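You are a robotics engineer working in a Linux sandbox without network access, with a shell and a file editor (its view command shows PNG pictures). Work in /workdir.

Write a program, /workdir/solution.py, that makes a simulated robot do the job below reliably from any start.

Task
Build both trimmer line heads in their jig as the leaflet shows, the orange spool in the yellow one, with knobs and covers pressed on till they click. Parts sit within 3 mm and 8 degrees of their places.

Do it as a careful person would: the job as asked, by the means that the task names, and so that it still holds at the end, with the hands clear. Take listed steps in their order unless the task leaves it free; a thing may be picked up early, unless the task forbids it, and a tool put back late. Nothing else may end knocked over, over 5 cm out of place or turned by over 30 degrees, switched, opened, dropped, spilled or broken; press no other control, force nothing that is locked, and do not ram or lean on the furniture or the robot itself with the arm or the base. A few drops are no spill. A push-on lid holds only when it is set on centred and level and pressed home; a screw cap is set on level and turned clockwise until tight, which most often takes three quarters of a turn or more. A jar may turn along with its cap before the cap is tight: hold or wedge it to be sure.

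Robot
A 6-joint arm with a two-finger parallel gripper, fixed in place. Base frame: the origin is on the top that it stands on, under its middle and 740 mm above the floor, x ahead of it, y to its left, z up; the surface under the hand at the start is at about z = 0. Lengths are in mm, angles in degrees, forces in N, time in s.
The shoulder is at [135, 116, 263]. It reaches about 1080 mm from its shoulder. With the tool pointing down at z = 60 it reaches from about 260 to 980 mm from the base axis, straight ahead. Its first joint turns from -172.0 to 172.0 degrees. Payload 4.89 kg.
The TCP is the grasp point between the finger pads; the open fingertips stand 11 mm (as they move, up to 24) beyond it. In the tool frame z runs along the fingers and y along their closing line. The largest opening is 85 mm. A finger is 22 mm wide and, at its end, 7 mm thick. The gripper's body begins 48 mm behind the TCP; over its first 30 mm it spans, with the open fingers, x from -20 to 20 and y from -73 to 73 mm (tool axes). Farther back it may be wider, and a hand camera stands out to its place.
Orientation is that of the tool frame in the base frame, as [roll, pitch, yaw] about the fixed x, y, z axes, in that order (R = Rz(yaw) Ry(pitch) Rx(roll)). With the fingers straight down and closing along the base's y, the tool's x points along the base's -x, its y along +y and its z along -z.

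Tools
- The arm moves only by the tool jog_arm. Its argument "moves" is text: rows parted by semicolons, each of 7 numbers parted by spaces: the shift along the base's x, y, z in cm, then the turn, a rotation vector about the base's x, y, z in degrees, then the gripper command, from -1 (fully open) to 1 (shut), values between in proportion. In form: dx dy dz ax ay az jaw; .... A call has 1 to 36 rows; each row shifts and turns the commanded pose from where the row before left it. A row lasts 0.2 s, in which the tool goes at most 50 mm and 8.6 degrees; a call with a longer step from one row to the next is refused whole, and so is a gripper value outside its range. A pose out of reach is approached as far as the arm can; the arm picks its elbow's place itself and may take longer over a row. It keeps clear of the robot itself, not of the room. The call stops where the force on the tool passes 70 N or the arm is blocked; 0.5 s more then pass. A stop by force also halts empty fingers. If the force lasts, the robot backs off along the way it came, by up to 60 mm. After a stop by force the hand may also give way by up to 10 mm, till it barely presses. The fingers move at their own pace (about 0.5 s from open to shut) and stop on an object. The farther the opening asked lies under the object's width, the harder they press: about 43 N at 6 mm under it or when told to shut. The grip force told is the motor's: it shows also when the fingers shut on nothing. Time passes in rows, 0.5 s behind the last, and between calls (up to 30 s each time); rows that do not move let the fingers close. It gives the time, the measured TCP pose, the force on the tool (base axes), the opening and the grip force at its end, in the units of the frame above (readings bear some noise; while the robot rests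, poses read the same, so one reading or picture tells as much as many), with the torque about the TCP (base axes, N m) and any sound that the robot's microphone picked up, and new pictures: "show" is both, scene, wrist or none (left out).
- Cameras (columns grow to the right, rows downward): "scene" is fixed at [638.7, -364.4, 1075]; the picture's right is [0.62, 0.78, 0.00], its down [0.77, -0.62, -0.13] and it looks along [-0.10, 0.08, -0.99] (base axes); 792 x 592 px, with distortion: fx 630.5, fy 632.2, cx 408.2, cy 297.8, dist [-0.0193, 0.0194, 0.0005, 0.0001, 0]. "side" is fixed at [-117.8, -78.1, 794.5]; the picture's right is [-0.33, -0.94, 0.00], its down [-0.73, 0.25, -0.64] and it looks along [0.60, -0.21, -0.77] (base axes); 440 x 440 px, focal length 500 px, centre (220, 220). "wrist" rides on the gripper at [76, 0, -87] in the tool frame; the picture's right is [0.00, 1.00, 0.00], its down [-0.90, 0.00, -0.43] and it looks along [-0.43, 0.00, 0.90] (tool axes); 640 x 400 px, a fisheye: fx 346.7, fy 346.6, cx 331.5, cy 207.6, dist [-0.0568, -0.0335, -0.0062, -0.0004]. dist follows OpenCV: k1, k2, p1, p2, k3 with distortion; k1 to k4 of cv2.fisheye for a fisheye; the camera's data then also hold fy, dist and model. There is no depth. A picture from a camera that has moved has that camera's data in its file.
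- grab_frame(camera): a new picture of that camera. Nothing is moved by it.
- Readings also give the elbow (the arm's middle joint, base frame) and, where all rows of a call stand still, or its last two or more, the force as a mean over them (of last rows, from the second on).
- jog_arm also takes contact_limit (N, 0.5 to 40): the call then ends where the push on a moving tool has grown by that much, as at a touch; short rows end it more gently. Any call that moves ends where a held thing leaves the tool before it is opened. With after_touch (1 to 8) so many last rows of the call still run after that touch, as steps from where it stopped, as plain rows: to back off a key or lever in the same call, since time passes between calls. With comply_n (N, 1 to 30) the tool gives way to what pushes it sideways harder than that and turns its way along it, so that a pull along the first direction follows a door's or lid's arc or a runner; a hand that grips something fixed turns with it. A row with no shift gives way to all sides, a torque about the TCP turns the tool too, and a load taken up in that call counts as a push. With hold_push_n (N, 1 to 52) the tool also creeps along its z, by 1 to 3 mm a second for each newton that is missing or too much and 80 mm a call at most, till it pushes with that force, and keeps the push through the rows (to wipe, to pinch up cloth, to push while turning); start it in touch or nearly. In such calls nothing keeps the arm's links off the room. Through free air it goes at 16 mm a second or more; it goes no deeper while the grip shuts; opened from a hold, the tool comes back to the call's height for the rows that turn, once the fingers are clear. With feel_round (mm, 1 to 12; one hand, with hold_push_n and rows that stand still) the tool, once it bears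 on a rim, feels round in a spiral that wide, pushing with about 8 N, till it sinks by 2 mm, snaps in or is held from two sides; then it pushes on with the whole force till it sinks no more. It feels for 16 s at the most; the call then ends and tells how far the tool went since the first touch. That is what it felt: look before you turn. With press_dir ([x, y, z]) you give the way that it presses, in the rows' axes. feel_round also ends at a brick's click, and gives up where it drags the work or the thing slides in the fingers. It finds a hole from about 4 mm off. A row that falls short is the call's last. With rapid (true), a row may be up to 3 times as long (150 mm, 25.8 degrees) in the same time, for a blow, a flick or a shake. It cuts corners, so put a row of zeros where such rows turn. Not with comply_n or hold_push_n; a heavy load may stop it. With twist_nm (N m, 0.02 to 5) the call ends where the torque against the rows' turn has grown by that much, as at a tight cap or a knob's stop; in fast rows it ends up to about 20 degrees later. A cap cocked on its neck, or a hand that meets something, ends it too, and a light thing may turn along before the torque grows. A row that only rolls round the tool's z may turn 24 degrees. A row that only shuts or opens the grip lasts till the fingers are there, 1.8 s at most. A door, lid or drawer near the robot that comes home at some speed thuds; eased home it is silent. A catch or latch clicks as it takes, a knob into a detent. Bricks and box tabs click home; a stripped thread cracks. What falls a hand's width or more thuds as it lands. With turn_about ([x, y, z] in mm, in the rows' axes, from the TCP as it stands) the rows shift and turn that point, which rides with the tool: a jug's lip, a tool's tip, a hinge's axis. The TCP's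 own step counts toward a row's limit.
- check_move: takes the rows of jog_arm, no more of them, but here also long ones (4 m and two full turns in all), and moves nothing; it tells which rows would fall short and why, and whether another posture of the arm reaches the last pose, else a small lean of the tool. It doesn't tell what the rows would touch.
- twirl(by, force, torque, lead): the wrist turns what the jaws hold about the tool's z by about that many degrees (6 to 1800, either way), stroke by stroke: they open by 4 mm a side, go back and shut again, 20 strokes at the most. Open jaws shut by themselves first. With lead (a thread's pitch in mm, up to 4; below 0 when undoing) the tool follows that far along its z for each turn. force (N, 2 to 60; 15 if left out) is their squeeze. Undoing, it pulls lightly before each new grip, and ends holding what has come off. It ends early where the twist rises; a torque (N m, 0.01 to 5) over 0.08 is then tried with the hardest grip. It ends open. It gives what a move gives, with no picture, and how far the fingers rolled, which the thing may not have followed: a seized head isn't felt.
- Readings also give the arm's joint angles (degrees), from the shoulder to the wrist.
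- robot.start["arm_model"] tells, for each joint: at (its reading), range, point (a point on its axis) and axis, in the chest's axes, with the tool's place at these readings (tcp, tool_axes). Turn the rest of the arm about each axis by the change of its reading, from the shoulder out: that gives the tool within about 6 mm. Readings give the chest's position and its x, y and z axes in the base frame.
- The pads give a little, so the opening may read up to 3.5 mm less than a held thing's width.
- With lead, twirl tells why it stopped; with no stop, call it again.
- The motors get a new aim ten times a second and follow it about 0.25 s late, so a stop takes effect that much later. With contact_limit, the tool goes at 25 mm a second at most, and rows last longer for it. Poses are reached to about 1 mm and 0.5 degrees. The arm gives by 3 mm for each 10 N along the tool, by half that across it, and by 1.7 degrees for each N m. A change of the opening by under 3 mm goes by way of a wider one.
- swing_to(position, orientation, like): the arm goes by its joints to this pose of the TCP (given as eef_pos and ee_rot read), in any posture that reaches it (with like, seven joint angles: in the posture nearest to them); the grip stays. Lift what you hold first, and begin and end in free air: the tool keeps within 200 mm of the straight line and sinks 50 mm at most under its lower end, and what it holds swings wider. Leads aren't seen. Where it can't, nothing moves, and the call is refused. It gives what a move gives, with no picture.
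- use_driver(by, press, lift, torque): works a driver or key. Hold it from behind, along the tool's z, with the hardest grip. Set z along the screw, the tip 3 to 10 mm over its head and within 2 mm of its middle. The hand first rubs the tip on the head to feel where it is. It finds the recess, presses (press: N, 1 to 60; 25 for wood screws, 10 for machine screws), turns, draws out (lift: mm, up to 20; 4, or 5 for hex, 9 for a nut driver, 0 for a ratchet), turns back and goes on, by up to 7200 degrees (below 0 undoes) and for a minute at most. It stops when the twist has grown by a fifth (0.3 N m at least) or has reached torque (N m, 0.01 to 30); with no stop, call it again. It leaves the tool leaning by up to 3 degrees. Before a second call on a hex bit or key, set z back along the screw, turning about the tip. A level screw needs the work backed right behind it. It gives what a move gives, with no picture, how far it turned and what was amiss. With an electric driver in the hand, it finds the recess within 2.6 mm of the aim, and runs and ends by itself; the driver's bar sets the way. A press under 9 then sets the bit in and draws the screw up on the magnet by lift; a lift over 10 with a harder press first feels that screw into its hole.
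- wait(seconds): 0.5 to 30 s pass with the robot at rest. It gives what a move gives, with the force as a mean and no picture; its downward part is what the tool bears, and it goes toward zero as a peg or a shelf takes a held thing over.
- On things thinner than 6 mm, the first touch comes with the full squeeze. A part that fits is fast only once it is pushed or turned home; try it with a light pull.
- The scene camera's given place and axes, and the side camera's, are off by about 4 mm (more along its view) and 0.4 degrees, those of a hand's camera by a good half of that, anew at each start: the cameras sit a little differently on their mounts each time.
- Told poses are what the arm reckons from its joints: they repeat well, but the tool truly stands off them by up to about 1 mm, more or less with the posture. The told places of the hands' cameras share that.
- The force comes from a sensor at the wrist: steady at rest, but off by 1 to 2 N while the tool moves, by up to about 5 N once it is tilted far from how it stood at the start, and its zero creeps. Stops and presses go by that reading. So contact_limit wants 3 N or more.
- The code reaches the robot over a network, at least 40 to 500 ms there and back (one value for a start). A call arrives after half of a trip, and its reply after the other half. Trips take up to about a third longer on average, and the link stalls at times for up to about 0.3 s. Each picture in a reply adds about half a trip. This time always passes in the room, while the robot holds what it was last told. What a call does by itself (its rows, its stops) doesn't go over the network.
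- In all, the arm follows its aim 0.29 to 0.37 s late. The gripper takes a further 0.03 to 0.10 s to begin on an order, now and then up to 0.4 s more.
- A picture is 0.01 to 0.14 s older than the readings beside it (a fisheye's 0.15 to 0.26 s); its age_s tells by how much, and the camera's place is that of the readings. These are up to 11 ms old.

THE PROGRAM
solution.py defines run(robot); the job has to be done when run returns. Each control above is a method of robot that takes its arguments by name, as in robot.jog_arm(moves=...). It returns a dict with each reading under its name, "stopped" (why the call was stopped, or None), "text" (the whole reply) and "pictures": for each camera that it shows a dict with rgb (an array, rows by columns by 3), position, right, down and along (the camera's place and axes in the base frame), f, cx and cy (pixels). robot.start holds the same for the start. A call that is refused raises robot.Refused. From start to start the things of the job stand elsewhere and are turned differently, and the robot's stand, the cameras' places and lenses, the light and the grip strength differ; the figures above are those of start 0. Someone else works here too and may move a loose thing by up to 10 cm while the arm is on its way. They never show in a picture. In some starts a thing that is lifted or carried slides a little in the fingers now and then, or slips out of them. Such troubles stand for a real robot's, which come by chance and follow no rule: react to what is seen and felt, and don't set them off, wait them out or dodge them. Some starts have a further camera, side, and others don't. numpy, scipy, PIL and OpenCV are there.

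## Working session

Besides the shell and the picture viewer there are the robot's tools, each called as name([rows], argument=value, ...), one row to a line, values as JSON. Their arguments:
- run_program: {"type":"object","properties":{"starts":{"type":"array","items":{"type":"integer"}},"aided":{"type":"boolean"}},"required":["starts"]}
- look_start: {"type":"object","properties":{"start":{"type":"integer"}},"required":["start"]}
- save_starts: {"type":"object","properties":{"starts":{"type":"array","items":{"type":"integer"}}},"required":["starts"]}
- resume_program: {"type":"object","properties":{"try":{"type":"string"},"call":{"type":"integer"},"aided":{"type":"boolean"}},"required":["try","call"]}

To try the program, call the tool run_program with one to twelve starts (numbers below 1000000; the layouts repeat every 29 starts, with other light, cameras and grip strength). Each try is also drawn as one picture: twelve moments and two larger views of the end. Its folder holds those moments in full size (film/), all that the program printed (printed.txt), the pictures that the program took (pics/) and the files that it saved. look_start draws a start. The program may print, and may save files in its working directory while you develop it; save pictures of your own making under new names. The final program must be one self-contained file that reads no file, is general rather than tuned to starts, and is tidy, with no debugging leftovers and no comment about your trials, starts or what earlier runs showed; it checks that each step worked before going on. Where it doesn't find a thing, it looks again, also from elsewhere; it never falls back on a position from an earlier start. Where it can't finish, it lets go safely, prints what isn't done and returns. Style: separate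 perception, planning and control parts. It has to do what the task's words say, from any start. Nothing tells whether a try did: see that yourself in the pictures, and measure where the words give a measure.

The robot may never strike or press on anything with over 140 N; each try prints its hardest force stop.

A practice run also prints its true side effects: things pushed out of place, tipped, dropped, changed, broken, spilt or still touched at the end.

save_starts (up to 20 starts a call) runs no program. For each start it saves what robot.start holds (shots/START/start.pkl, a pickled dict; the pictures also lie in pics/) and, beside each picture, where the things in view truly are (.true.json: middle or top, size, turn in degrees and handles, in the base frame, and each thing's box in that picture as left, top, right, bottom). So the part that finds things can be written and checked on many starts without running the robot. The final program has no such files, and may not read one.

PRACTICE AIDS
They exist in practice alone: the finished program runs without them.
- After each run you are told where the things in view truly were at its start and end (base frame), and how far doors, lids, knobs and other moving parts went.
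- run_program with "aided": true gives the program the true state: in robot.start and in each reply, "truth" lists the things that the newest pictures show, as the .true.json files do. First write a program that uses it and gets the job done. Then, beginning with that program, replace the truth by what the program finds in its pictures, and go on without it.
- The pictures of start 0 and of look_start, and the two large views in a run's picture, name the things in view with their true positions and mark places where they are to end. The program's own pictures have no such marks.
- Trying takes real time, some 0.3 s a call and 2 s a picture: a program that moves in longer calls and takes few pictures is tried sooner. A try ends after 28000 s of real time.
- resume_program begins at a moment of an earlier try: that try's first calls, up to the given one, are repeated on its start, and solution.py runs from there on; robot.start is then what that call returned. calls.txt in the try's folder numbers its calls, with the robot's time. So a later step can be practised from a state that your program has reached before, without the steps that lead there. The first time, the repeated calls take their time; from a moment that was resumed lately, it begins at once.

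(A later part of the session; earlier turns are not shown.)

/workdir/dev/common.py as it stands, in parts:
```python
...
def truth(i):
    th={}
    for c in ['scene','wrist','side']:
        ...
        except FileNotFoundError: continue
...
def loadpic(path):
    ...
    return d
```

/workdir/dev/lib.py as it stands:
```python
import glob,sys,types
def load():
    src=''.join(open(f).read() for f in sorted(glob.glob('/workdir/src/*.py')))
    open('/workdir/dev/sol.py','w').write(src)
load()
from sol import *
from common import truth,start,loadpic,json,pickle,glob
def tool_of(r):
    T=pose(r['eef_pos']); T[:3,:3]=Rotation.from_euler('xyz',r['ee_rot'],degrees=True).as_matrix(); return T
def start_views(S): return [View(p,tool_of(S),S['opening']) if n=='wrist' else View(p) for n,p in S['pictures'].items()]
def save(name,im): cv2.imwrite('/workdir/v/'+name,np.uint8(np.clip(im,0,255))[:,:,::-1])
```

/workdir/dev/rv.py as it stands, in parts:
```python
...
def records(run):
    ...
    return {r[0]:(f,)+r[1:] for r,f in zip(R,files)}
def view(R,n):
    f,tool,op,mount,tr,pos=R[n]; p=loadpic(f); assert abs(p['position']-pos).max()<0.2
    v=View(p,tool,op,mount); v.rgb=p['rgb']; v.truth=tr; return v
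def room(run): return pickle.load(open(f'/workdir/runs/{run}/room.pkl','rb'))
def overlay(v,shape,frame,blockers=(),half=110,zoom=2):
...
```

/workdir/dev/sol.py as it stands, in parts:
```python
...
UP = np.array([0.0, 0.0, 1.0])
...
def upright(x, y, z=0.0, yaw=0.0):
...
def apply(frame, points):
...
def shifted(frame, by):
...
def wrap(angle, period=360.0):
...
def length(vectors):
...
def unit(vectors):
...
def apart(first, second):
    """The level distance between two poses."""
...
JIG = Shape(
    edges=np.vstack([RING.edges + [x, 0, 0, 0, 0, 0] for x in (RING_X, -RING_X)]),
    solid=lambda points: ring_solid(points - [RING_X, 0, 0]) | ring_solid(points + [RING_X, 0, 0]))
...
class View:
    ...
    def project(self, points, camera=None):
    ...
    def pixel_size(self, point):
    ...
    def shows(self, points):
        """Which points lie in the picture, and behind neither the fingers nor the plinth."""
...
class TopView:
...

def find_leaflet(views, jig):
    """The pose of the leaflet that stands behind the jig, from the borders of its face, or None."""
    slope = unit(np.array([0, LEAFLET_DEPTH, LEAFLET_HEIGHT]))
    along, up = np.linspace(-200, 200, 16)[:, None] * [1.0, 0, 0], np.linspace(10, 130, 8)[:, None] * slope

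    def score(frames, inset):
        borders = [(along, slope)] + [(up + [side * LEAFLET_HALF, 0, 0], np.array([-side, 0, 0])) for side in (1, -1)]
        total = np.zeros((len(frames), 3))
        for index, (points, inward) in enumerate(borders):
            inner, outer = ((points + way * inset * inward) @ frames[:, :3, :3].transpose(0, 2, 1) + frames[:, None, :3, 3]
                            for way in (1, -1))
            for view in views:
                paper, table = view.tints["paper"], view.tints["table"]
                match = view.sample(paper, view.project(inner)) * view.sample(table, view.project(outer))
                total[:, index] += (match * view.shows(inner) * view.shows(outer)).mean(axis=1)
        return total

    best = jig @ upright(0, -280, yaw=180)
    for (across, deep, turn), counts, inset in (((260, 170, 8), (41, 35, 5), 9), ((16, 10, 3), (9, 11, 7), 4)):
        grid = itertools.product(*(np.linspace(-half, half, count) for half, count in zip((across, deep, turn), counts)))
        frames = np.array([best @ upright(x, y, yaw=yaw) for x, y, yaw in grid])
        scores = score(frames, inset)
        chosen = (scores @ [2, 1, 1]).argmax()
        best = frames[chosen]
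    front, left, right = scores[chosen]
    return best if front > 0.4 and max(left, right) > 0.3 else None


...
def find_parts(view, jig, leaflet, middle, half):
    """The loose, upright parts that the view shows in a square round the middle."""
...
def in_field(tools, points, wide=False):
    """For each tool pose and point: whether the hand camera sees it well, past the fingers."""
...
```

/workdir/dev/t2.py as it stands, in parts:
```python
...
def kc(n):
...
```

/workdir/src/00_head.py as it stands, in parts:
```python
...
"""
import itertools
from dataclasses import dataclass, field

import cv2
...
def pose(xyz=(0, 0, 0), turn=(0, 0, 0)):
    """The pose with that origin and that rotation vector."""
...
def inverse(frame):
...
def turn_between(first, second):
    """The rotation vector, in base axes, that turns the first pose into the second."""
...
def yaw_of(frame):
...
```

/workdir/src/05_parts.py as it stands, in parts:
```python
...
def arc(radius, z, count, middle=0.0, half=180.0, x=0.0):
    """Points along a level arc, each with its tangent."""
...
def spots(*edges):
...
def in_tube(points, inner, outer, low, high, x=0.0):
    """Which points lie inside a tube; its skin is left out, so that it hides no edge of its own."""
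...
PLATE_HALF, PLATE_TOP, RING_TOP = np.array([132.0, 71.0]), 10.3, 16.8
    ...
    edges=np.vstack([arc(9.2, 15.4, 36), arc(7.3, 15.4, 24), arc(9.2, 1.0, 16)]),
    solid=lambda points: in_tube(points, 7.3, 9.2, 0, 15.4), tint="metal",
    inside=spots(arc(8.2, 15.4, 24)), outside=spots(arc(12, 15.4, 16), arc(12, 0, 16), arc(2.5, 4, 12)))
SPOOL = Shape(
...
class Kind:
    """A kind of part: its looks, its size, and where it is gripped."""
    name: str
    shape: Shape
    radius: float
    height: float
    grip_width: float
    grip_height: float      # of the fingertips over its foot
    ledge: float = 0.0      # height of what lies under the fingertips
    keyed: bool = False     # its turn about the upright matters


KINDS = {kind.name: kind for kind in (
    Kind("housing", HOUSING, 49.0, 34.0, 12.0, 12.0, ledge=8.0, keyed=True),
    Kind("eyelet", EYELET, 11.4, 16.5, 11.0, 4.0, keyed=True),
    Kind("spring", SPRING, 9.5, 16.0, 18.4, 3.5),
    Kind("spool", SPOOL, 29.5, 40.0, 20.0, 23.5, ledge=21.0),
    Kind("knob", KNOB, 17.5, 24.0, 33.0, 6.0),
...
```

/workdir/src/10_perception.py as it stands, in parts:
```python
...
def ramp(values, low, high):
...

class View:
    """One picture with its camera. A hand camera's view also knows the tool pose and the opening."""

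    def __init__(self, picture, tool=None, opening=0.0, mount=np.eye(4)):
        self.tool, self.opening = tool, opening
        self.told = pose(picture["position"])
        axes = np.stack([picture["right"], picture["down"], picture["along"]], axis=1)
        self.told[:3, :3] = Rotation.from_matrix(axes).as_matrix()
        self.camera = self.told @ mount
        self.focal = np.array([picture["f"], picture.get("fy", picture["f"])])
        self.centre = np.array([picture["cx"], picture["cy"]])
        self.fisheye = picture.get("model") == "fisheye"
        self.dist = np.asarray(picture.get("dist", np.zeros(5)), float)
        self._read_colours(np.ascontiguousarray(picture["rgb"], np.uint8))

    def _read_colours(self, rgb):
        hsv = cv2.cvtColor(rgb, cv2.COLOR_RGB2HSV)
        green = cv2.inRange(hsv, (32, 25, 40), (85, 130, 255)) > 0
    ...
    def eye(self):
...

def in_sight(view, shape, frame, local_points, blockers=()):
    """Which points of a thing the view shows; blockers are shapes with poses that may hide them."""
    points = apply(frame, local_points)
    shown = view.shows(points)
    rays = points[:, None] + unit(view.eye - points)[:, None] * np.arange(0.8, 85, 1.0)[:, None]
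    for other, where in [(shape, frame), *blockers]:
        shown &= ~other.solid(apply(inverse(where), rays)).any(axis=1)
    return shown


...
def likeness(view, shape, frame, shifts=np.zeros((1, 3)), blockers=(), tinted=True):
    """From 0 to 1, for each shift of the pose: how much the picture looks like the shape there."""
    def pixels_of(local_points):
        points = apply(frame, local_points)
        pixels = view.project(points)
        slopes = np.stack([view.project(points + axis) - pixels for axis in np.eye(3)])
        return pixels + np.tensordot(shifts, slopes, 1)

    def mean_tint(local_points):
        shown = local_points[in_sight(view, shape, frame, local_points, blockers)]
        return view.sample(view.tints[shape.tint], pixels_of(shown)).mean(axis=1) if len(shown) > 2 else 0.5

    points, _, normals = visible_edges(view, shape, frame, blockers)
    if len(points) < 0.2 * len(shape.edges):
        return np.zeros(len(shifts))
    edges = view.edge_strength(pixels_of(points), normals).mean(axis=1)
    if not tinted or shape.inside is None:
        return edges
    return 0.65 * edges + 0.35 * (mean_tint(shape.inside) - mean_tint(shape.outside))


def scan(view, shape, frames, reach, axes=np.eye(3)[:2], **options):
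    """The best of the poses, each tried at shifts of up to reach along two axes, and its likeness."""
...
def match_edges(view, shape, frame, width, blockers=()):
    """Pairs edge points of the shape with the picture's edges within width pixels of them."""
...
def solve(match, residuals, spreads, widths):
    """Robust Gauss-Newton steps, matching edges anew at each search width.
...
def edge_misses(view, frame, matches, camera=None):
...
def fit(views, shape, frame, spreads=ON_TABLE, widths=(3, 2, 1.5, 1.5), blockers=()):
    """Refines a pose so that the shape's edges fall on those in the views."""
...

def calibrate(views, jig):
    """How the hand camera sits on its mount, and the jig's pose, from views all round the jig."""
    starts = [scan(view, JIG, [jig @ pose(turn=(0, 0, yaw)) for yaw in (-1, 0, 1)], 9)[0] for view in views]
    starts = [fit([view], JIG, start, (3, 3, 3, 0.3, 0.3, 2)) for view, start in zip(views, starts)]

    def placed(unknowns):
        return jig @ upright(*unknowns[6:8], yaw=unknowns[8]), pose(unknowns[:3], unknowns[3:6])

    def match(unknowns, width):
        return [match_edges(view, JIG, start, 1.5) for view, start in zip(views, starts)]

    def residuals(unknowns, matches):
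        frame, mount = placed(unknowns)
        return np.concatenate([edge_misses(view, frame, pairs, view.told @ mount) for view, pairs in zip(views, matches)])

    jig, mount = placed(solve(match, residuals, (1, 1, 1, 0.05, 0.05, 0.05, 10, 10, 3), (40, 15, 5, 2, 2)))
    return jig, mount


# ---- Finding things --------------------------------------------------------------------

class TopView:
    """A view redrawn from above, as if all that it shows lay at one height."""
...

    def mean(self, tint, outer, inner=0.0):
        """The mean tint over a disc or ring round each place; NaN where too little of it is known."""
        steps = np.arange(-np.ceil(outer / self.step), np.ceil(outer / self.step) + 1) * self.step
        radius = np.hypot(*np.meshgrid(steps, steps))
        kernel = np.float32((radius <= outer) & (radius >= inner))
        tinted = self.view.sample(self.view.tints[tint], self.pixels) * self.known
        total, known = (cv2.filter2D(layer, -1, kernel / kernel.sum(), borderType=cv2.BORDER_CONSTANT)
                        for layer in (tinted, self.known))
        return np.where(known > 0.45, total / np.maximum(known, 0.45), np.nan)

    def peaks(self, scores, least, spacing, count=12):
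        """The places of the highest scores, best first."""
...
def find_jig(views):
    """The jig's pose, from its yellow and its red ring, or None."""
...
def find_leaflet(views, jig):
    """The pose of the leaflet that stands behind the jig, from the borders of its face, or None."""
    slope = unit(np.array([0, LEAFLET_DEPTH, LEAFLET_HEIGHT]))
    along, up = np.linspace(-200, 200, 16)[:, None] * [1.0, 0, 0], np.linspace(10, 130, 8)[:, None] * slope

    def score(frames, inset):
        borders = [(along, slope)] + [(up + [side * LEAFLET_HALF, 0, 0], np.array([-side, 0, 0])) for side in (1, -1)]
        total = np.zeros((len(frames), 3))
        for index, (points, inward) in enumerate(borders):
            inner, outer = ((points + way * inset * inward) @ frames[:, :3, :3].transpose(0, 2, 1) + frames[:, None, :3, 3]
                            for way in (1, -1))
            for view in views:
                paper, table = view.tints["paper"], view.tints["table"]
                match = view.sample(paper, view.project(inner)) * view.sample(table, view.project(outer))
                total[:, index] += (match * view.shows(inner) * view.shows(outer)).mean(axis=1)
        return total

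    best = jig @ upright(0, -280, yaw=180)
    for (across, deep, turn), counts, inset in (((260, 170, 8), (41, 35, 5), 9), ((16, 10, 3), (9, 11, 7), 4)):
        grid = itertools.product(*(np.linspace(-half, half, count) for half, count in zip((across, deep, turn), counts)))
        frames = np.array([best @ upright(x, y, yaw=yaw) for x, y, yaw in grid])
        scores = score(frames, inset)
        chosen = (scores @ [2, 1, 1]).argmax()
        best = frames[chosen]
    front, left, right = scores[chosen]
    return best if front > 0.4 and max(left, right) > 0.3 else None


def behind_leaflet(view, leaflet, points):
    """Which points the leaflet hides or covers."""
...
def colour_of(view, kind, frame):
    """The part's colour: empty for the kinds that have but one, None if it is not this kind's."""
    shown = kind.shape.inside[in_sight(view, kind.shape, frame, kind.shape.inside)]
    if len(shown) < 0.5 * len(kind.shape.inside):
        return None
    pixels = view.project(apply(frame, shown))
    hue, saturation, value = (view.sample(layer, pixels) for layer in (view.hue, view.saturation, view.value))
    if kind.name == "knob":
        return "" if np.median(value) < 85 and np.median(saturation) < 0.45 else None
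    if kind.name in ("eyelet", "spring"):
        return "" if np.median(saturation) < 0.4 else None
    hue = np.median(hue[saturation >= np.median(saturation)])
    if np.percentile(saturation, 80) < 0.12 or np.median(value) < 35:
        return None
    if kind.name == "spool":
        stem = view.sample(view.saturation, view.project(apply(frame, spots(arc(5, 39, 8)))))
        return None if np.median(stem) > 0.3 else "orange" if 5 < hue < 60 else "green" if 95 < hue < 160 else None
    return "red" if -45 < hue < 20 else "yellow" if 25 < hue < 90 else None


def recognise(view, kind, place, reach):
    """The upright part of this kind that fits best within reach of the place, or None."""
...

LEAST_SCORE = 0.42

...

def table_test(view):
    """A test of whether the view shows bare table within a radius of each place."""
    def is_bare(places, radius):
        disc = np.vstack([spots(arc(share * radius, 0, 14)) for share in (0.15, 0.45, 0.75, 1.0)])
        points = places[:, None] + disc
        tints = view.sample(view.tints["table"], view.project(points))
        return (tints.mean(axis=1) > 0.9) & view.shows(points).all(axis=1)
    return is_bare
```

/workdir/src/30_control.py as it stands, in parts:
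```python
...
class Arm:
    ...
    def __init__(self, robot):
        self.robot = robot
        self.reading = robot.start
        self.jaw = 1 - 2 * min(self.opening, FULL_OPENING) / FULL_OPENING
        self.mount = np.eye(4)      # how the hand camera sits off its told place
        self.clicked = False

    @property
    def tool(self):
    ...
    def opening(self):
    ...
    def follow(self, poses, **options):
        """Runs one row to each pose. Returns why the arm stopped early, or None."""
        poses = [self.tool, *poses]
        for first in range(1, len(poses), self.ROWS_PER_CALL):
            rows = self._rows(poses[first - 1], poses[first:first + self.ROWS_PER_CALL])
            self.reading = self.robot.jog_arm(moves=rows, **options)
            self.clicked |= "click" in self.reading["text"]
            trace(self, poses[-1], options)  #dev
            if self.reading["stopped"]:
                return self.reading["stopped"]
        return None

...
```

```bash
cd /workdir; python3 - <<'EOF'
p='src/10_perception.py'; s=open(p).read()
s=s.replace('''    """One picture with its camera. A hand camera's view also knows the tool pose and the opening."""

    def __init__(self, picture, tool=None, opening=0.0, mount=np.eye(4)):
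        self.tool, self.opening = tool, opening
        self.told = pose(picture["position"])
        axes = np.stack([picture["right"], picture["down"], picture["along"]], axis=1)
        self.told[:3, :3] = Rotation.from_matrix(axes).as_matrix()
        self.camera = self.told @ mount
''','''    """One picture with its camera. The hand camera is placed by the tool pose and its mount on the tool."""

    def __init__(self, picture, tool=None, opening=0.0, mount=None):
        self.tool, self.opening = tool, opening
        self.camera = told_camera(picture) if mount is None else tool @ mount
''')
s=s.replace('''class View:
''','''def told_camera(picture):
    camera = pose(picture["position"])
    camera[:3, :3] = Rotation.from_matrix(np.stack([picture[axis] for axis in ("right", "down", "along")], axis=1)).as_matrix()
    return camera


class View:
''',1)
s=s.replace('''def calibrate(views, jig):
    """How the hand camera sits on its mount, and the jig's pose, from views all round the jig."""''','''def calibrate(views, jig, mount):
    """Refines the jig's pose and the hand camera's mount, from views all round the jig."""''')
s=s.replace("yaw=unknowns[8]), pose(unknowns[:3], unknowns[3:6])","yaw=unknowns[8]), mount @ pose(unknowns[:3], unknowns[3:6])")
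s=s.replace('''        frame, mount = placed(unknowns)
        return np.concatenate([edge_misses(view, frame, pairs, view.told @ mount) for view, pairs in zip(views, matches)])

    jig, mount = placed(solve(match, residuals, (1, 1, 1, 0.05, 0.05, 0.05, 10, 10, 3), (40, 15, 5, 2, 2)))
    return jig, mount
''','''        frame, camera = placed(unknowns)
        return np.concatenate([edge_misses(view, frame, pairs, view.tool @ camera) for view, pairs in zip(views, matches)])

    return placed(solve(match, residuals, (1, 1, 1, 0.05, 0.05, 0.05, 10, 10, 3), (40, 15, 5, 2, 2)))
''')
open(p,'w').write(s)
p='src/30_control.py'; s=open(p).read()
s=s.replace('''        self.mount = np.eye(4)      # how the hand camera sits off its told place
        self.clicked = False
''','''        self.mount = inverse(self.tool) @ told_camera(self.reading["pictures"]["wrist"])
        self.sounds = []
''').replace('''            self.clicked |= "click" in self.reading["text"]
''','''            self.sounds += re.findall("[a-z]+", str(self.reading.get("heard") or ""))
''')
open(p,'w').write(s)
p='src/00_head.py'; s=open(p).read(); s=s.replace("import itertools\n","import itertools\nimport re\n"); open(p,'w').write(s)
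EOF
cd dev; python3 - <<'EOF'
s=open('rv.py').read()
s=s.replace("def view(R,n):","def view(R,n,m=None):").replace("v=View(p,tool,op,mount)","v=View(p,tool,op,mount if m is None else m)")
open('rv.py','w').write(s)
EOF
python3 - <<'EOF'
from rv import *
run='011_start14'; R=records(run); j,L,m=room(run); N=[n for n in R if (R[n][3]==np.eye(4)).all()]
m0=inverse(R[1][1])@told_camera(loadpic(R[1][0])); V=[view(R,n,m0) for n in N]
jj,mm=calibrate(V,j,m0); print(jj[:3,3],(inverse(m0)@mm)[:3,3],turn_between(np.eye(4),inverse(m0)@mm)); ims=[]
for v in V:
    s0,sc=scan(v,JIG,[j @ pose(turn=(0, 0, yaw)) for yaw in (-1, 0, 1)], 9); s1=fit([v],JIG,s0,(3,3,3,.3,.3,2))
    ims.append(overlay(v,JIG,s1,half=200,zoom=1))
    v.camera=v.tool@mm; f=fit([v],JIG,jj,(3,3,3,.01,.01,2)); print(v.tool[:3,3],round(yaw_of(v.tool)),sc,s1[:3,3]-j[:3,3],likeness(v,JIG,jj),f[:3,3]-jj[:3,3])
save('a.png',np.vstack([np.hstack(ims[:4]),np.hstack(ims[4:8])]))
EOF
```

```text
[ 550.91 -300.46   -0.  ] [-0.28  2.53 -8.54] [-0.07 -0.01  0.06]
[ 581.  -296.5  170.3] -180 0.49829064000046236 [ 1.76  1.01 -8.85] [0.79] [ 0.47 -0.28 -0.36]
[ 618.  -300.4   47.7] -90 0.3881492075449498 [ 5.29 -2.31 -0.93] [0.78] [-0.34  0.75 -0.48]
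[ 483.8 -300.8   48.4] -90 0.4057048016786973 [-6.08 -1.97 -0.36] [0.7] [-0.58  1.23 -0.18]
[ 528.8 -322.   170. ] -134 0.5080587494125066 [-2.73 -0.6  -3.18] [0.79] [-0.08  0.14 -0.21]
[ 483.4 -301.6   47.6] -180 0.4360389279942809 [-7.96 -0.22 -0.35] [0.73] [ 0.45  0.27 -0.8 ]
[ 483.9 -299.6   48.5] 90 0.3939425971181489 [-5.16  5.08 -0.8 ] [0.8] [-0.05 -0.18 -0.38]
[ 618.4 -300.4   48. ] 90 0.41818528843095 [ 5.7   4.15 -1.14] [0.82] [ 0.02 -0.6  -0.29]
[ 572.4 -278.9  169.6] 46 0.4860429409129676 [ 4.81  3.6  -1.1 ] [0.8] [-0.21  0.02 -0.38]
[ 618.6 -300.1   48.3] 1 0.45272034242301085 [ 8.11  0.4  -1.52] [0.75] [-0.86 -0.08 -0.5 ]
```

View /workdir/v/a.png

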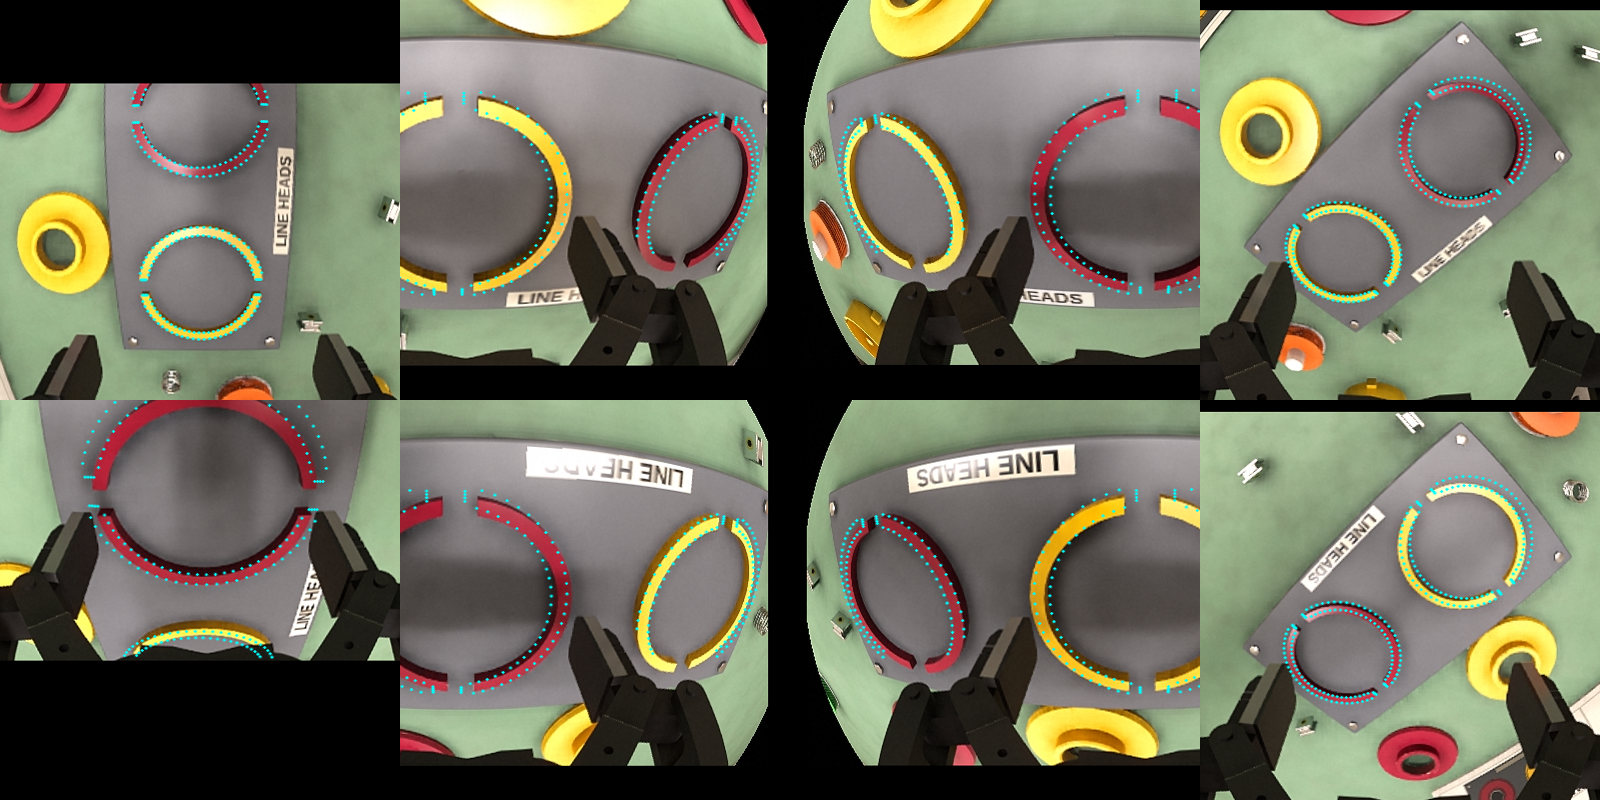

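```bash
cd /workdir; python3 - <<'EOF'
p='src/10_perception.py'; s=open(p).read()
a=s.index('def calibrate('); b=s.index('# ---- Finding things')
s=s[:a]+'''def calibrate(views, jig, mount):
    """Refines the jig's pose and the hand camera's mount, from views all round the jig."""
    def as_seen(view):
        frame = jig
        for reach, depths in ((12, range(-15, 16, 3)), (3, range(-2, 3))):
            frame, _ = scan(view, JIG, [shifted(frame, depth * UP) for depth in depths], reach)
        return fit([view], JIG, frame, (3, 3, 3, 0.3, 0.3, 2))

    def placed(unknowns):
        return jig @ upright(*unknowns[6:8], yaw=unknowns[8]), mount @ pose(unknowns[:3], unknowns[3:6])

    def match(unknowns, width):
        if width > 3:
            return first_matches
        frame, camera = placed(unknowns)
        for view in views:
            view.camera = view.tool @ camera
        return [match_edges(view, JIG, frame, width) for view in views]

    def residuals(unknowns, matches):
        frame, camera = placed(unknowns)
        return np.concatenate([edge_misses(view, frame, pairs, view.tool @ camera) for view, pairs in zip(views, matches)])

    first_matches = [match_edges(view, JIG, as_seen(view), 1.5) for view in views]
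    return placed(solve(match, residuals, (2, 2, 3, 0.1, 0.1, 0.1, 10, 10, 3), (40, 15, 5, 3, 2, 1.5, 1.5)))


'''+s[b:]
open(p,'w').write(s)
EOF
cd dev; cat > t6.py <<'EOF'
from rv import *
import time,sys
for run in sys.argv[1:]:
    R=records(run); j,L,m=room(run); N=[n for n in R if (R[n][3]==R[1][3]).all()]
    m0=inverse(R[1][1])@told_camera(loadpic(R[1][0])); V=[view(R,n,m0) for n in N]; t=time.time(); j=find_jig(V[:1])
    jj,mm=calibrate(V,j,m0); E=np.array([fit([v],JIG,jj,(3,3,3,.01,.01,2))[:3,3]-jj[:3,3] for v in V])
    print(run,jj[:2,3],round(yaw_of(jj),2),(inverse(m0)@mm)[:3,3],turn_between(np.eye(4),inverse(m0)@mm),'scatter',E.std(0),'like %.2f'%min(likeness(v,JIG,jj)[0] for v in V),'%.1fs'%(time.time()-t))
    pickle.dump((jj,L,mm),open(f'/workdir/runs/{run}/room.pkl','wb'))
EOF
python3 t6.py 011_start14 011_start15 011_start16 011_start19
```

```text
011_start14 [ 550.73 -300.28] 0.11 [-0.43  1.77 -9.11] [-0.21 -0.01  0.2 ] scatter [0.15 0.23 0.15] like 0.73 2.7s
011_start15 [ 499.92 -249.58] -0.02 [ 1.16  1.54 -2.5 ] [-0.24  0.08 -0.  ] scatter [0.15 0.15 0.13] like 0.76 2.8s
011_start16 [ 549.71 -299.82] -0.07 [-1.42 -0.65 -1.89] [ 0.01  0.03 -0.08] scatter [0.1  0.17 0.18] like 0.78 2.4s
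011_start19 [ 550.24 -299.89] 0.1 [-1.13 -0.05 -3.39] [-0.12  0.15 -0.08] scatter [0.09 0.21 0.19] like 0.73 2.7s
```

```bash
cd /workdir; for s in 16 19 14; do echo "--- $s"; grep "stock\|^grasp\|^above\|TROUBLE" runs/011_start$s/log.txt | cut -c1-135 | awk '!/stock/ || /\[\]$/' | uniq | tail -14; done; tail -3 runs/011_start19/calls.txt
```

```text
--- 16
above yellow housing (array([ 766.31, -150.63,   -0.  ]), np.float64(87.48088487428772), 0.7841611784709852) [('yellow housing', [766.0
grasp yellow housing Grasp(yaw=90, lean=0, width=12.0, direct=True)
grasp red housing Grasp(yaw=90, lean=0, width=12.0, direct=True)
above red housing (array([ 361.77, -176.43,   -0.  ]), np.float64(26.848587620814886), 0.8062045888948608) [('red housing', [362.0, -17
grasp red housing Grasp(yaw=90, lean=0, width=12.0, direct=True)
grasp eyelet Grasp(yaw=270, lean=0, width=11.0, direct=True)
above eyelet (array([ 724.93, -323.44,   -0.  ]), np.float64(132.19236787487506), 0.8999898929400336) [('line eyelet', [725.0, -324.0, 
grasp eyelet Grasp(yaw=270, lean=0, width=11.0, direct=True)
grasp eyelet Grasp(yaw=90, lean=0, width=11.0, direct=True)
above eyelet (array([ 854.88, -220.41,   -0.  ]), np.float64(26.87260069991797), 0.907614871679964) [('line eyelet', [855.0, -221.0, 8.
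grasp eyelet Grasp(yaw=90, lean=0, width=11.0, direct=True)
  stock eyelet [ 428.68 -526.97] 0.45 1.14 []
  stock eyelet [ 449.77 -526.98] 0.46 1.12 []
TROUBLE the eyelet is out of the hand's reach
--- 19
grasp eyelet Grasp(yaw=90, lean=0, width=11.0, direct=True)
above eyelet (array([ 567.29, -409.67,    0.  ]), np.float64(28.968149610473155), 0.7729973210506311) [('line eyelet', [568.0, -410.0, 
  stock eyelet [ 481.92 -506.69] 0.42 0.72 []
  stock eyelet [ 511.76 -506.82] 0.42 0.70 []
  stock eyelet [ 550.71 -506.9 ] 0.44 0.68 []
  stock eyelet [ 525.24 -506.79] 0.43 0.69 []
grasp eyelet Grasp(yaw=90, lean=0, width=11.0, direct=True)
grasp eyelet Grasp(yaw=90, lean=20, width=11.0, direct=False)
above eyelet (array([332.26, -63.1 ,   0.  ]), np.float64(0.3058370761757099), 0.7691395481690669) [('line eyelet', [332.0, -64.0, 8.0]
grasp eyelet Grasp(yaw=90, lean=20, width=11.0, direct=False)
grasp eyelet Grasp(yaw=90, lean=0, width=11.0, direct=True)
above eyelet (array([356.93, -60.32,   0.  ]), np.float64(0.7531869189094136), 0.7979473653934994) [('line eyelet', [357.0, -61.0, 8.0]
grasp eyelet Grasp(yaw=90, lean=0, width=11.0, direct=True)
TROUBLE the eyelet is out of the hand's reach
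--- 14
grasp green spool Grasp(yaw=90, lean=0, width=20.0, direct=True)
grasp knob Grasp(yaw=105, lean=0, width=33.0, direct=True)
above knob (array([ 832.77, -302.17,    0.  ]), np.float64(-0.03572683335913132), 0.8928774359413166) [('bump knob', [833.0, -301.0, 12
grasp knob Grasp(yaw=90, lean=0, width=33.0, direct=True)
grasp knob Grasp(yaw=15, lean=0, width=33.0, direct=True)
above knob (array([ 324.63, -547.11,    0.  ]), np.float64(6.673377564456528), 0.9096273656234146) [('bump knob', [324.0, -546.0, 12.0]
grasp knob Grasp(yaw=15, lean=0, width=33.0, direct=True)
grasp yellow cover Grasp(yaw=75, lean=0, width=47.0, direct=True)
above yellow cover (array([ 583.79, -419.43,   -0.  ]), np.float64(-2.5250136046463187), 0.7855864451970889) [('yellow cover', [584.0, 
  stock eyelet [ 534.59 -520.25] 0.45 0.71 []
grasp yellow cover Grasp(yaw=90, lean=0, width=47.0, direct=True)
grasp red cover Grasp(yaw=45, lean=0, width=47.0, direct=True)
above red cover (array([ 434.95, -449.03,   -0.  ]), np.float64(0.011263977690258796), 0.8081290358483557) [('red cover', [435.0, -447.
grasp red cover Grasp(yaw=45, lean=0, width=47.0, direct=True)
165 298.1 s jog_arm
166 299.3 s jog_arm
167 300.4 s jog_arm
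```

```bash
cd /workdir; python3 - <<'EOF'
p='src/10_perception.py'; s=open(p).read()
s=s.replace('''    for (across, deep, turn), counts, inset in (((260, 170, 8), (41, 35, 5), 9), ((16, 10, 3), (9, 11, 7), 4)):
        grid = itertools.product(*(np.linspace(-half, half, count) for half, count in zip((across, deep, turn), counts)))
        frames = np.array([best @ upright(x, y, yaw=yaw) for x, y, yaw in grid])
        scores = score(frames, inset)
        chosen = (scores @ [2, 1, 1]).argmax()
        best = frames[chosen]
    front, left, right = scores[chosen]
''','''    stages = [((260, 170, 8), (41, 35, 5), 9), ((24, 16, 3), (13, 13, 7), 4), ((5, 4, 0.8), (7, 7, 5), 2)]
    for halves, counts, inset in stages[:2] if guess is None else stages[1:]:
        grid = itertools.product(*(np.linspace(-half, half, count) for half, count in zip(halves, counts)))
        frames = np.array([best @ upright(x, y, yaw=yaw) for x, y, yaw in grid])
        scores = score(frames, inset)
        chosen = (scores @ [2, 1, 1] - 0.001 * length(frames[:, :3, 3] - best[:3, 3])).argmax()
        best = frames[chosen]
    front, left, right = scores[chosen]
''').replace("def find_leaflet(views, jig):","def find_leaflet(views, jig, guess=None):").replace("    best = jig @ upright(0, -280, yaw=180)\n","    best = jig @ upright(0, -280, yaw=180) if guess is None else guess\n")
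open(p,'w').write(s)
EOF
cd dev; cat > t7.py <<'EOF'
from rv import *
import time,sys
from t2 import kc, alltruth
import sol
sol.LEAST_SCORE=0.3
out=[]
for run in sys.argv[2:]:
    R=records(run); j,L,m=room(run); N=[n for n in R if (R[n][3]==R[1][3]).all()]; t=time.time()
    L2=find_leaflet([view(R,n,m) for n in N],j,L); i=int(run.split('start')[1])%29
    T=[t_ for k in (i,i+29) if k<40 for t_ in truth(k) if t_['size'][0]>200]+[t_ for n in R for t_ in R[n][4] or [] if t_['size'][0]>200]
    for l in (L,L2): print(run,apply(inverse(l),T[0]['centre']),wrap(yaw_of(l)-T[0]['yaw']).round(1),T[0]['size'])
    for n in R:
        if n<=N[-1] and R[n][1][2,3]<100: continue
        if n>N[-1] and R[n][1][2,3]<105: continue
        v=view(R,n,m); P=find_parts(v,j,L2,v.eye,1.2*v.eye[2]); T=[t for t in v.truth if t['size'][0]<200]; used=set()
        for q in P:
            d=[np.hypot(*(q.pose[:2,3]-t['centre'][:2])) for t in T]+[999]; k=int(np.argmin(d))
            ok=d[k]<8 and kc(T[k]['name'])==(q.kind.name,q.colour)
            if ok: used.add(k)
            out.append((run,n,'TRUE' if ok else 'FALSE',q.kind.name,q.score,q.grain,q.pose[:3,3],T[k]['name'] if d[k]<50 else '',d[k]))
        for k,t in enumerate(T):
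            c=np.array(t['centre'])
            if k not in used and t['foot_top_z'][0]<2 and in_field(v.tool[None],c[None])[0,0] and v.shows(c[None])[0]: out.append((run,n,'MISS',kc(t['name'])[0],0,v.pixel_size(c),c,'',0))
pickle.dump(out,open(sys.argv[1],'wb'))
EOF
cat > t8.py <<'EOF'
import pickle,sys,numpy as np
np.set_printoptions(precision=2,suppress=True,linewidth=200)
O=[o for f in sys.argv[1:] for o in pickle.load(open(f,'rb'))]
for k in ('housing','eyelet','spring','spool','knob','cover'):
    t=np.array([o[4] for o in O if o[3]==k and o[2]=='TRUE']); f=np.sort([o[4] for o in O if o[3]==k and o[2]=='FALSE'])[::-1]
    print(k,len(t),'true pct',np.percentile(t,[0,5,25,50]),'false',len(f),f[:8],'miss',sum(o[3]==k and o[2]=='MISS' for o in O))
for o in [o for o in O if o[2]=='MISS' or o[2]=='FALSE' and o[4]>0.48][:40]: print(*o[:4],'%.2f %.2f'%o[4:6],o[6].round(),o[7],round(o[8]))
EOF
python3 t7.py a.pkl 011_start14 011_start16 & python3 t7.py b.pkl 011_start15 011_start19; wait; python3 t8.py a.pkl b.pkl
```

```text
011_start14 [  5.29  94.67 133.  ] 0.2 [420.0, 193.0, 265.0]
011_start15 [ -7.37  91.88 133.  ] -0.0 [420.0, 193.0, 265.0]
011_start15 [  2.97  93.21 133.  ] -0.0 [420.0, 193.0, 265.0]
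011_start19 [ -4.47  89.09 133.  ] -0.8 [420.0, 193.0, 265.0]Traceback (most recent call last):
  File "/workdir/dev/t7.py", line 11, in <module>
    for l in (L,L2): print(run,apply(inverse(l),T[0]['centre']),wrap(yaw_of(l)-T[0]['yaw']).round(1),T[0]['size'])
                                     ~~~~~~~^^^
  File "/workdir/dev/sol.py", line 41, in inverse
    result[:3, :3] = frame[:3, :3].T
                     ~~~~~^^^^^^^^
TypeError: 'NoneType' object is not subscriptable
Traceback (most recent call last):
  File "/workdir/dev/t7.py", line 11, in <module>
    for l in (L,L2): print(run,apply(inverse(l),T[0]['centre']),wrap(yaw_of(l)-T[0]['yaw']).round(1),T[0]['size'])
                                     ~~~~~~~^^^
  File "/workdir/dev/sol.py", line 41, in inverse
    result[:3, :3] = frame[:3, :3].T
                     ~~~~~^^^^^^^^
TypeError: 'NoneType' object is not subscriptable
Traceback (most recent call last):
  File "/workdir/dev/t8.py", line 3, in <module>
    O=[o for f in sys.argv[1:] for o in pickle.load(open(f,'rb'))]
                                                    ~~~~^^^^^^^^
FileNotFoundError: [Errno 2] No such file or directory: 'a.pkl'
```

```bash
cd /workdir/dev; sed -i 's/L2=find_leaflet(\[view(R,n,m) for n in N\],j,L)/L2=find_leaflet([view(R,n,m) for n in R if R[n][1][2,3]>105][:14],j,L)/' t7.py; python3 t7.py a.pkl 011_start14 011_start16 & python3 t7.py b.pkl 011_start15 011_start19; wait; python3 t8.py a.pkl b.pkl
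```

```text
011_start15 [ -7.37  91.88 133.  ] -0.0 [420.0, 193.0, 265.0]
011_start15 [  2.3   93.21 133.  ] -0.0 [420.0, 193.0, 265.0]
011_start19 [ -4.47  89.09 133.  ] -0.8 [420.0, 193.0, 265.0]
011_start14 [  5.29  94.67 133.  ] 0.2 [420.0, 193.0, 265.0]
011_start14 [  3.97  93.36 133.  ] -0.2 [420.0, 193.0, 265.0]
011_start16 [ -0.71  87.21 133.  ] -0.1 [420.0, 193.0, 265.0]
011_start16 [  2.62  95.23 133.  ] -0.5 [420.0, 193.0, 265.0]Traceback (most recent call last):
  File "/workdir/dev/t7.py", line 11, in <module>
    for l in (L,L2): print(run,apply(inverse(l),T[0]['centre']),wrap(yaw_of(l)-T[0]['yaw']).round(1),T[0]['size'])
                                     ~~~~~~~^^^
  File "/workdir/dev/sol.py", line 41, in inverse
    result[:3, :3] = frame[:3, :3].T
                     ~~~~~^^^^^^^^
TypeError: 'NoneType' object is not subscriptable
Traceback (most recent call last):
  File "/workdir/dev/t8.py", line 3, in <module>
    O=[o for f in sys.argv[1:] for o in pickle.load(open(f,'rb'))]
                                                    ~~~~^^^^^^^^
FileNotFoundError: [Errno 2] No such file or directory: 'b.pkl'
```

```bash
cd /workdir; python3 - <<'EOF'
p='src/10_perception.py'; s=open(p).read()
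s=s.replace("    return best if front > 0.4 and max(left, right) > 0.3 else None\n","    return best if front > 0.4 and (guess is not None or max(left, right) > 0.3) else guess\n")
s=s.replace('''from the borders of its face, or None."""''','''from the borders of its face, or None.

    A guess is refined, as far as the views allow.
    """''')
open(p,'w').write(s)
EOF
cd dev; python3 t7.py a.pkl 011_start14 011_start16 >/dev/null & python3 t7.py b.pkl 011_start15 011_start19; wait; python3 t8.py a.pkl b.pkl
```

```text
011_start15 [ -7.37  91.88 133.  ] -0.0 [420.0, 193.0, 265.0]
011_start15 [  2.3   93.21 133.  ] -0.0 [420.0, 193.0, 265.0]
011_start19 [ -4.47  89.09 133.  ] -0.8 [420.0, 193.0, 265.0]
011_start19 [-11.48  94.55 133.  ] -0.2 [420.0, 193.0, 265.0]
housing 29 true pct [0.69 0.69 0.75 0.78] false 4 [0.38 0.38 0.32 0.32] miss 0
eyelet 52 true pct [0.51 0.62 0.72 0.8 ] false 119 [0.54 0.53 0.51 0.49 0.47 0.46 0.46 0.46] miss 2
spring 24 true pct [0.33 0.33 0.47 0.55] false 99 [0.48 0.43 0.43 0.43 0.43 0.42 0.42 0.42] miss 6
spool 28 true pct [0.56 0.73 0.75 0.77] false 12 [0.47 0.36 0.35 0.35 0.34 0.34 0.33 0.33] miss 3
knob 24 true pct [0.75 0.77 0.8  0.84] false 10 [0.48 0.43 0.4  0.39 0.39 0.38 0.38 0.37] miss 3
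cover 39 true pct [0.54 0.61 0.69 0.73] false 7 [0.66 0.52 0.51 0.51 0.43 0.33 0.33] miss 0
011_start14 4 FALSE cover 0.51 1.34 [ 769. -132.   -0.] yellow housing 13
011_start14 8 FALSE spring 0.48 1.29 [ 412. -512.    0.]  69
011_start14 8 MISS spring 0.00 0.85 [ 724. -329.    8.]  0
011_start14 11 MISS knob 0.00 0.85 [ 833. -301.   12.]  0
011_start14 55 FALSE eyelet 0.53 1.00 [ 700. -515.    0.]  152
011_start14 60 FALSE eyelet 0.54 1.03 [ -85. -431.   -0.]  275
011_start16 3 FALSE cover 0.51 0.93 [ 806. -297.   -0.] orange line spool 16
011_start16 7 FALSE cover 0.52 1.29 [ 766. -155.    0.] yellow housing 3
011_start16 10 MISS spring 0.00 0.84 [ 348. -380.    8.]  0
011_start16 11 MISS knob 0.00 0.98 [ 752. -490.   12.]  0
011_start16 12 MISS spool 0.00 0.74 [ 792. -305.   20.]  0
011_start16 22 MISS knob 0.00 0.77 [ 752. -490.   12.]  0
011_start16 27 FALSE cover 0.66 1.12 [ 613. -439.    0.] yellow cover 8
011_start15 8 MISS eyelet 0.00 0.78 [ 503. -106.    8.]  0
011_start15 8 MISS spring 0.00 0.84 [ 448. -110.    8.]  0
011_start15 10 MISS spool 0.00 0.84 [ 709. -356.   20.]  0
011_start15 11 FALSE eyelet 0.51 0.97 [ 736. -459.    0.]  106
011_start15 11 MISS spool 0.00 0.74 [ 709. -356.   20.]  0
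011_start15 38 FALSE eyelet 0.49 1.03 [ 695. -358.    0.] orange line spool 14
011_start19 8 MISS spring 0.00 0.86 [ 720. -353.    8.]  0
011_start19 10 MISS spring 0.00 0.84 [ 720. -353.    8.]  0
011_start19 16 MISS spring 0.00 0.83 [ 280. -284.    8.]  0
011_start19 17 MISS eyelet 0.00 0.88 [ 568. -410.    8.]  0
```

```bash
cd /workdir/dev; cat > t9.py <<'EOF'
from rv import *
import sys
O=[o for f in ('a.pkl','b.pkl') for o in pickle.load(open(f,'rb'))]
sel=eval(sys.argv[1]); ims=[]; cache={}
for o in sel[:40]:
    R=cache.setdefault(o[0],records(o[0])); v=view(R,o[1],room(o[0])[2]); c=v.project(o[6]*[1,1,0]+[0,0,8]); h=float(sys.argv[2])/v.pixel_size(o[6])
    z=64/h; M=np.array([[z,0,64-c[0]*z],[0,z,64-c[1]*z]])
    im=cv2.warpAffine(v.rgb,M,(128,128),flags=cv2.INTER_CUBIC); tt=cv2.warpAffine(np.uint8(255*np.dstack([v.tints['metal'],v.tints['thing'],v.tints['metal']])),M,(128,128))
    cv2.putText(im,'%s %.2f %.2f'%(o[2][0],o[4],o[5]),(2,12),0,0.4,(255,255,0)); ims.append(np.vstack([im,tt]))
while len(ims)%10: ims.append(ims[0]*0)
save('a.png',np.vstack([np.hstack(ims[k:k+10]) for k in range(0,len(ims),10)]))
EOF
python3 t9.py "[o for o in O if o[2]=='MISS']+sorted([o for o in O if o[2]=='TRUE' and o[3]=='spring'],key=lambda o:o[4])[::2][:12]+[o for o in O if o[2]=='FALSE' and o[4]>0.48][:4]" 36
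```

```text
(no output)
```

View /workdir/v/a.png

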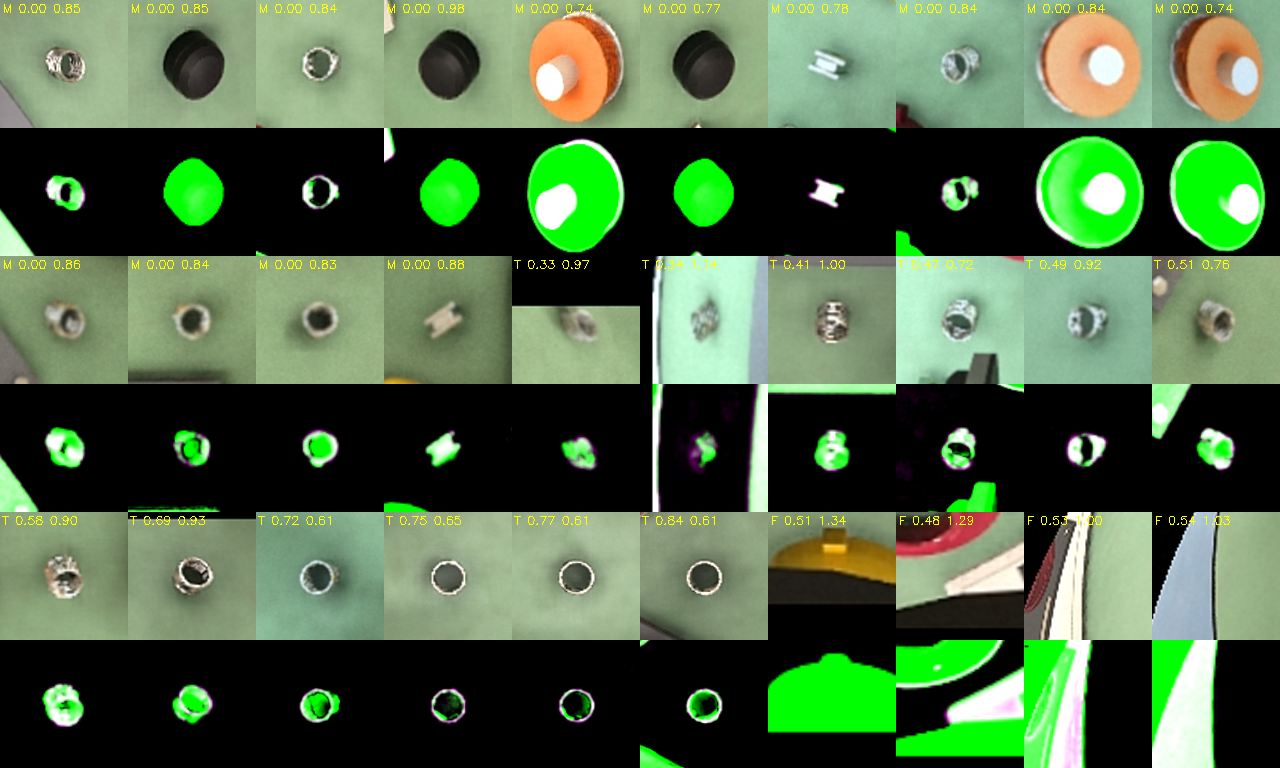

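```bash
cd /workdir; python3 - <<'EOF'
p='src/10_perception.py'; s=open(p).read()
s=s.replace('''def in_sight(view, shape, frame, local_points, blockers=()):
    """Which points of a thing the view shows; blockers are shapes with poses that may hide them."""
    points = apply(frame, local_points)
    shown = view.shows(points)
    rays = points[:, None] + unit(view.eye - points)[:, None] * np.arange(0.8, 85, 1.0)[:, None]
''','''def in_sight(view, shape, frame, local_points, blockers=(), beyond=0.0):
    """Which points of a thing the view shows; blockers are shapes with poses that may hide them.

    With beyond, the line of sight has to stay free that far behind the points.
    """
    points = apply(frame, local_points)
    shown = view.shows(points)
    rays = points[:, None] + unit(view.eye - points)[:, None] * np.arange(0.8 - beyond, 85, 1.0)[:, None]
''')
s=s.replace('''    def mean_tint(local_points):
        shown = local_points[in_sight(view, shape, frame, local_points, blockers)]
''','''    def mean_tint(local_points, beyond=0.0):
        shown = local_points[in_sight(view, shape, frame, local_points, blockers, beyond)]
''').replace("mean_tint(shape.outside))","mean_tint(shape.outside, 30))")
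s=s.replace('''    def mean(self, tint, outer, inner=0.0):''','''    def mean(self, tint, outer, inner=0.0, least_known=0.45):''').replace("np.where(known > 0.45, total / np.maximum(known, 0.45), np.nan)","np.where(known > least_known, total / np.maximum(known, least_known), np.nan)")
a=s.index('LEAST_SCORE = '); b=s.index('def table_test')
s=s[:a]+'''def identify(view, kinds, place, reach):
    """The upright part of one of these kinds that stands within reach of the place, or None."""
    parts = [recognise(view, kind, place, reach) for kind in kinds]
    return max((part for part in parts if part and part.score > part.kind.least_score), key=lambda part: part.score, default=None)


def find_parts(view, jig, leaflet, middle, half):
    """The loose, upright parts that the view shows in a square round the middle."""
    top = TopView(view, middle, half + 60, 12.0)
    on_jig = abs(apply(inverse(jig), top.points)[..., :2]) < PLATE_HALF + 2
    top.known *= ~on_jig.all(axis=-1) & ~behind_leaflet(view, leaflet, top.points)
    found = []
    for names, radius, margin, fill, reach in ((("housing", "cover"), 43, 16, 0.6, 12), (("spool",), 29, 16, 0.3, 14),
                                               (("knob",), 16, 13, 0.7, 8), (("eyelet", "spring"), 10, 10, 0.25, 6)):
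        bare = top.mean("table", radius + margin + 8, radius + margin, least_known=0.5)
        scores = top.mean("thing", radius, least_known=0.8) * ramp(bare, 0.55, 0.8)
        for place in top.peaks(scores, fill, 2 * radius, count=16):
            if max(abs(place[:2] - middle[:2])) < half and all(apart(pose(place), part.pose) > part.kind.radius + 5 for part in found):
                found += filter(None, [identify(view, [KINDS[name] for name in names], place, reach)])
    return found


'''+s[b:]
s=s.replace("    if len(shown) < 0.5 * len(kind.shape.inside):","    if len(shown) < 0.6 * len(kind.shape.inside):")
open(p,'w').write(s)
p='src/05_parts.py'; s=open(p).read()
s=s.replace('''    solid=lambda points: in_tube(points, 7.3, 9.2, 0, 15.4), tint="metal",
    inside=spots(arc(8.2, 15.4, 24)), outside=spots(arc(12, 15.4, 16), arc(12, 0, 16), arc(2.5, 4, 12)))''','''    solid=lambda points: in_tube(points, 7.3, 9.2, 0, 15.4),
    inside=spots(arc(8.2, 15.4, 24), arc(9.0, 7, 12)), outside=spots(arc(12.5, 15.4, 16), arc(12.5, 0, 16)))''')
s=s.replace("    keyed: bool = False ","    least_score: float = 0.55\n    keyed: bool = False ")
open(p,'w').write(s)
EOF
cd dev; sed -i 's/^sol.LEAST_SCORE=0.3/for k in KINDS.values(): k.least_score=0.35/' t7.py; python3 t7.py a.pkl 011_start14 011_start16 >/dev/null & time python3 t7.py b.pkl 011_start15 011_start19 >/dev/null; wait; python3 t8.py a.pkl b.pkl
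```

```text
housing 27 true pct [0.66 0.69 0.74 0.78] false 2 [0.56 0.41] miss 0
eyelet 56 true pct [0.4 0.6 0.7 0.8] false 65 [0.54 0.53 0.47 0.46 0.46 0.46 0.46 0.44] miss 0
spring 31 true pct [0.33 0.41 0.54 0.61] false 62 [0.48 0.43 0.43 0.43 0.43 0.43 0.42 0.42] miss 2
spool 31 true pct [0.56 0.73 0.74 0.77] false 10 [0.38 0.36 0.35 0.35 0.34 0.34 0.33 0.33] miss 1
knob 16 true pct [0.75 0.79 0.84 0.86] false 3 [0.48 0.38 0.37] miss 8
cover 39 true pct [0.49 0.61 0.68 0.74] false 5 [0.66 0.52 0.51 0.51 0.33] miss 0
011_start14 4 FALSE cover 0.51 1.34 [ 769. -132.   -0.] yellow housing 13
011_start14 8 FALSE spring 0.48 1.29 [ 412. -512.    0.]  69
011_start14 8 MISS spring 0.00 0.85 [ 724. -329.    8.]  0
011_start14 11 MISS knob 0.00 0.85 [ 833. -301.   12.]  0
011_start14 55 FALSE eyelet 0.53 1.00 [ 700. -515.    0.]  152
011_start14 60 FALSE eyelet 0.54 1.03 [ -85. -431.   -0.]  275
011_start16 3 FALSE cover 0.51 0.93 [ 806. -297.   -0.] orange line spool 16
011_start16 7 FALSE cover 0.52 1.29 [ 766. -155.    0.] yellow housing 3
011_start16 10 MISS spring 0.00 0.84 [ 348. -380.    8.]  0
011_start16 11 MISS knob 0.00 0.98 [ 752. -490.   12.]  0
011_start16 12 MISS spool 0.00 0.74 [ 792. -305.   20.]  0
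011_start16 22 MISS knob 0.00 0.77 [ 752. -490.   12.]  0
011_start16 27 FALSE cover 0.66 1.12 [ 613. -439.    0.] yellow cover 8
011_start15 59 MISS knob 0.00 0.73 [ 211. -368.   12.]  0
011_start19 1 MISS knob 0.00 0.86 [ 515. -139.   12.]  0
011_start19 8 FALSE housing 0.56 0.94 [ 803. -313.   -0.] yellow housing 8
011_start19 8 MISS knob 0.00 0.82 [ 515. -139.   12.]  0
011_start19 10 MISS knob 0.00 0.94 [ 739. -465.   12.]  0
011_start19 17 MISS knob 0.00 0.94 [ 515. -139.   12.]  0Traceback (most recent call last):
  File "/workdir/dev/t7.py", line 1, in <module>
    from rv import *
  File "/workdir/dev/rv.py", line 3, in <module>
    np.set_printoptions(precision=2,suppress=True,linewidth=200)
    ^^
NameError: name 'np' is not defined

real	0m25.596s
user	0m27.226s
sys	0m0.248s
```

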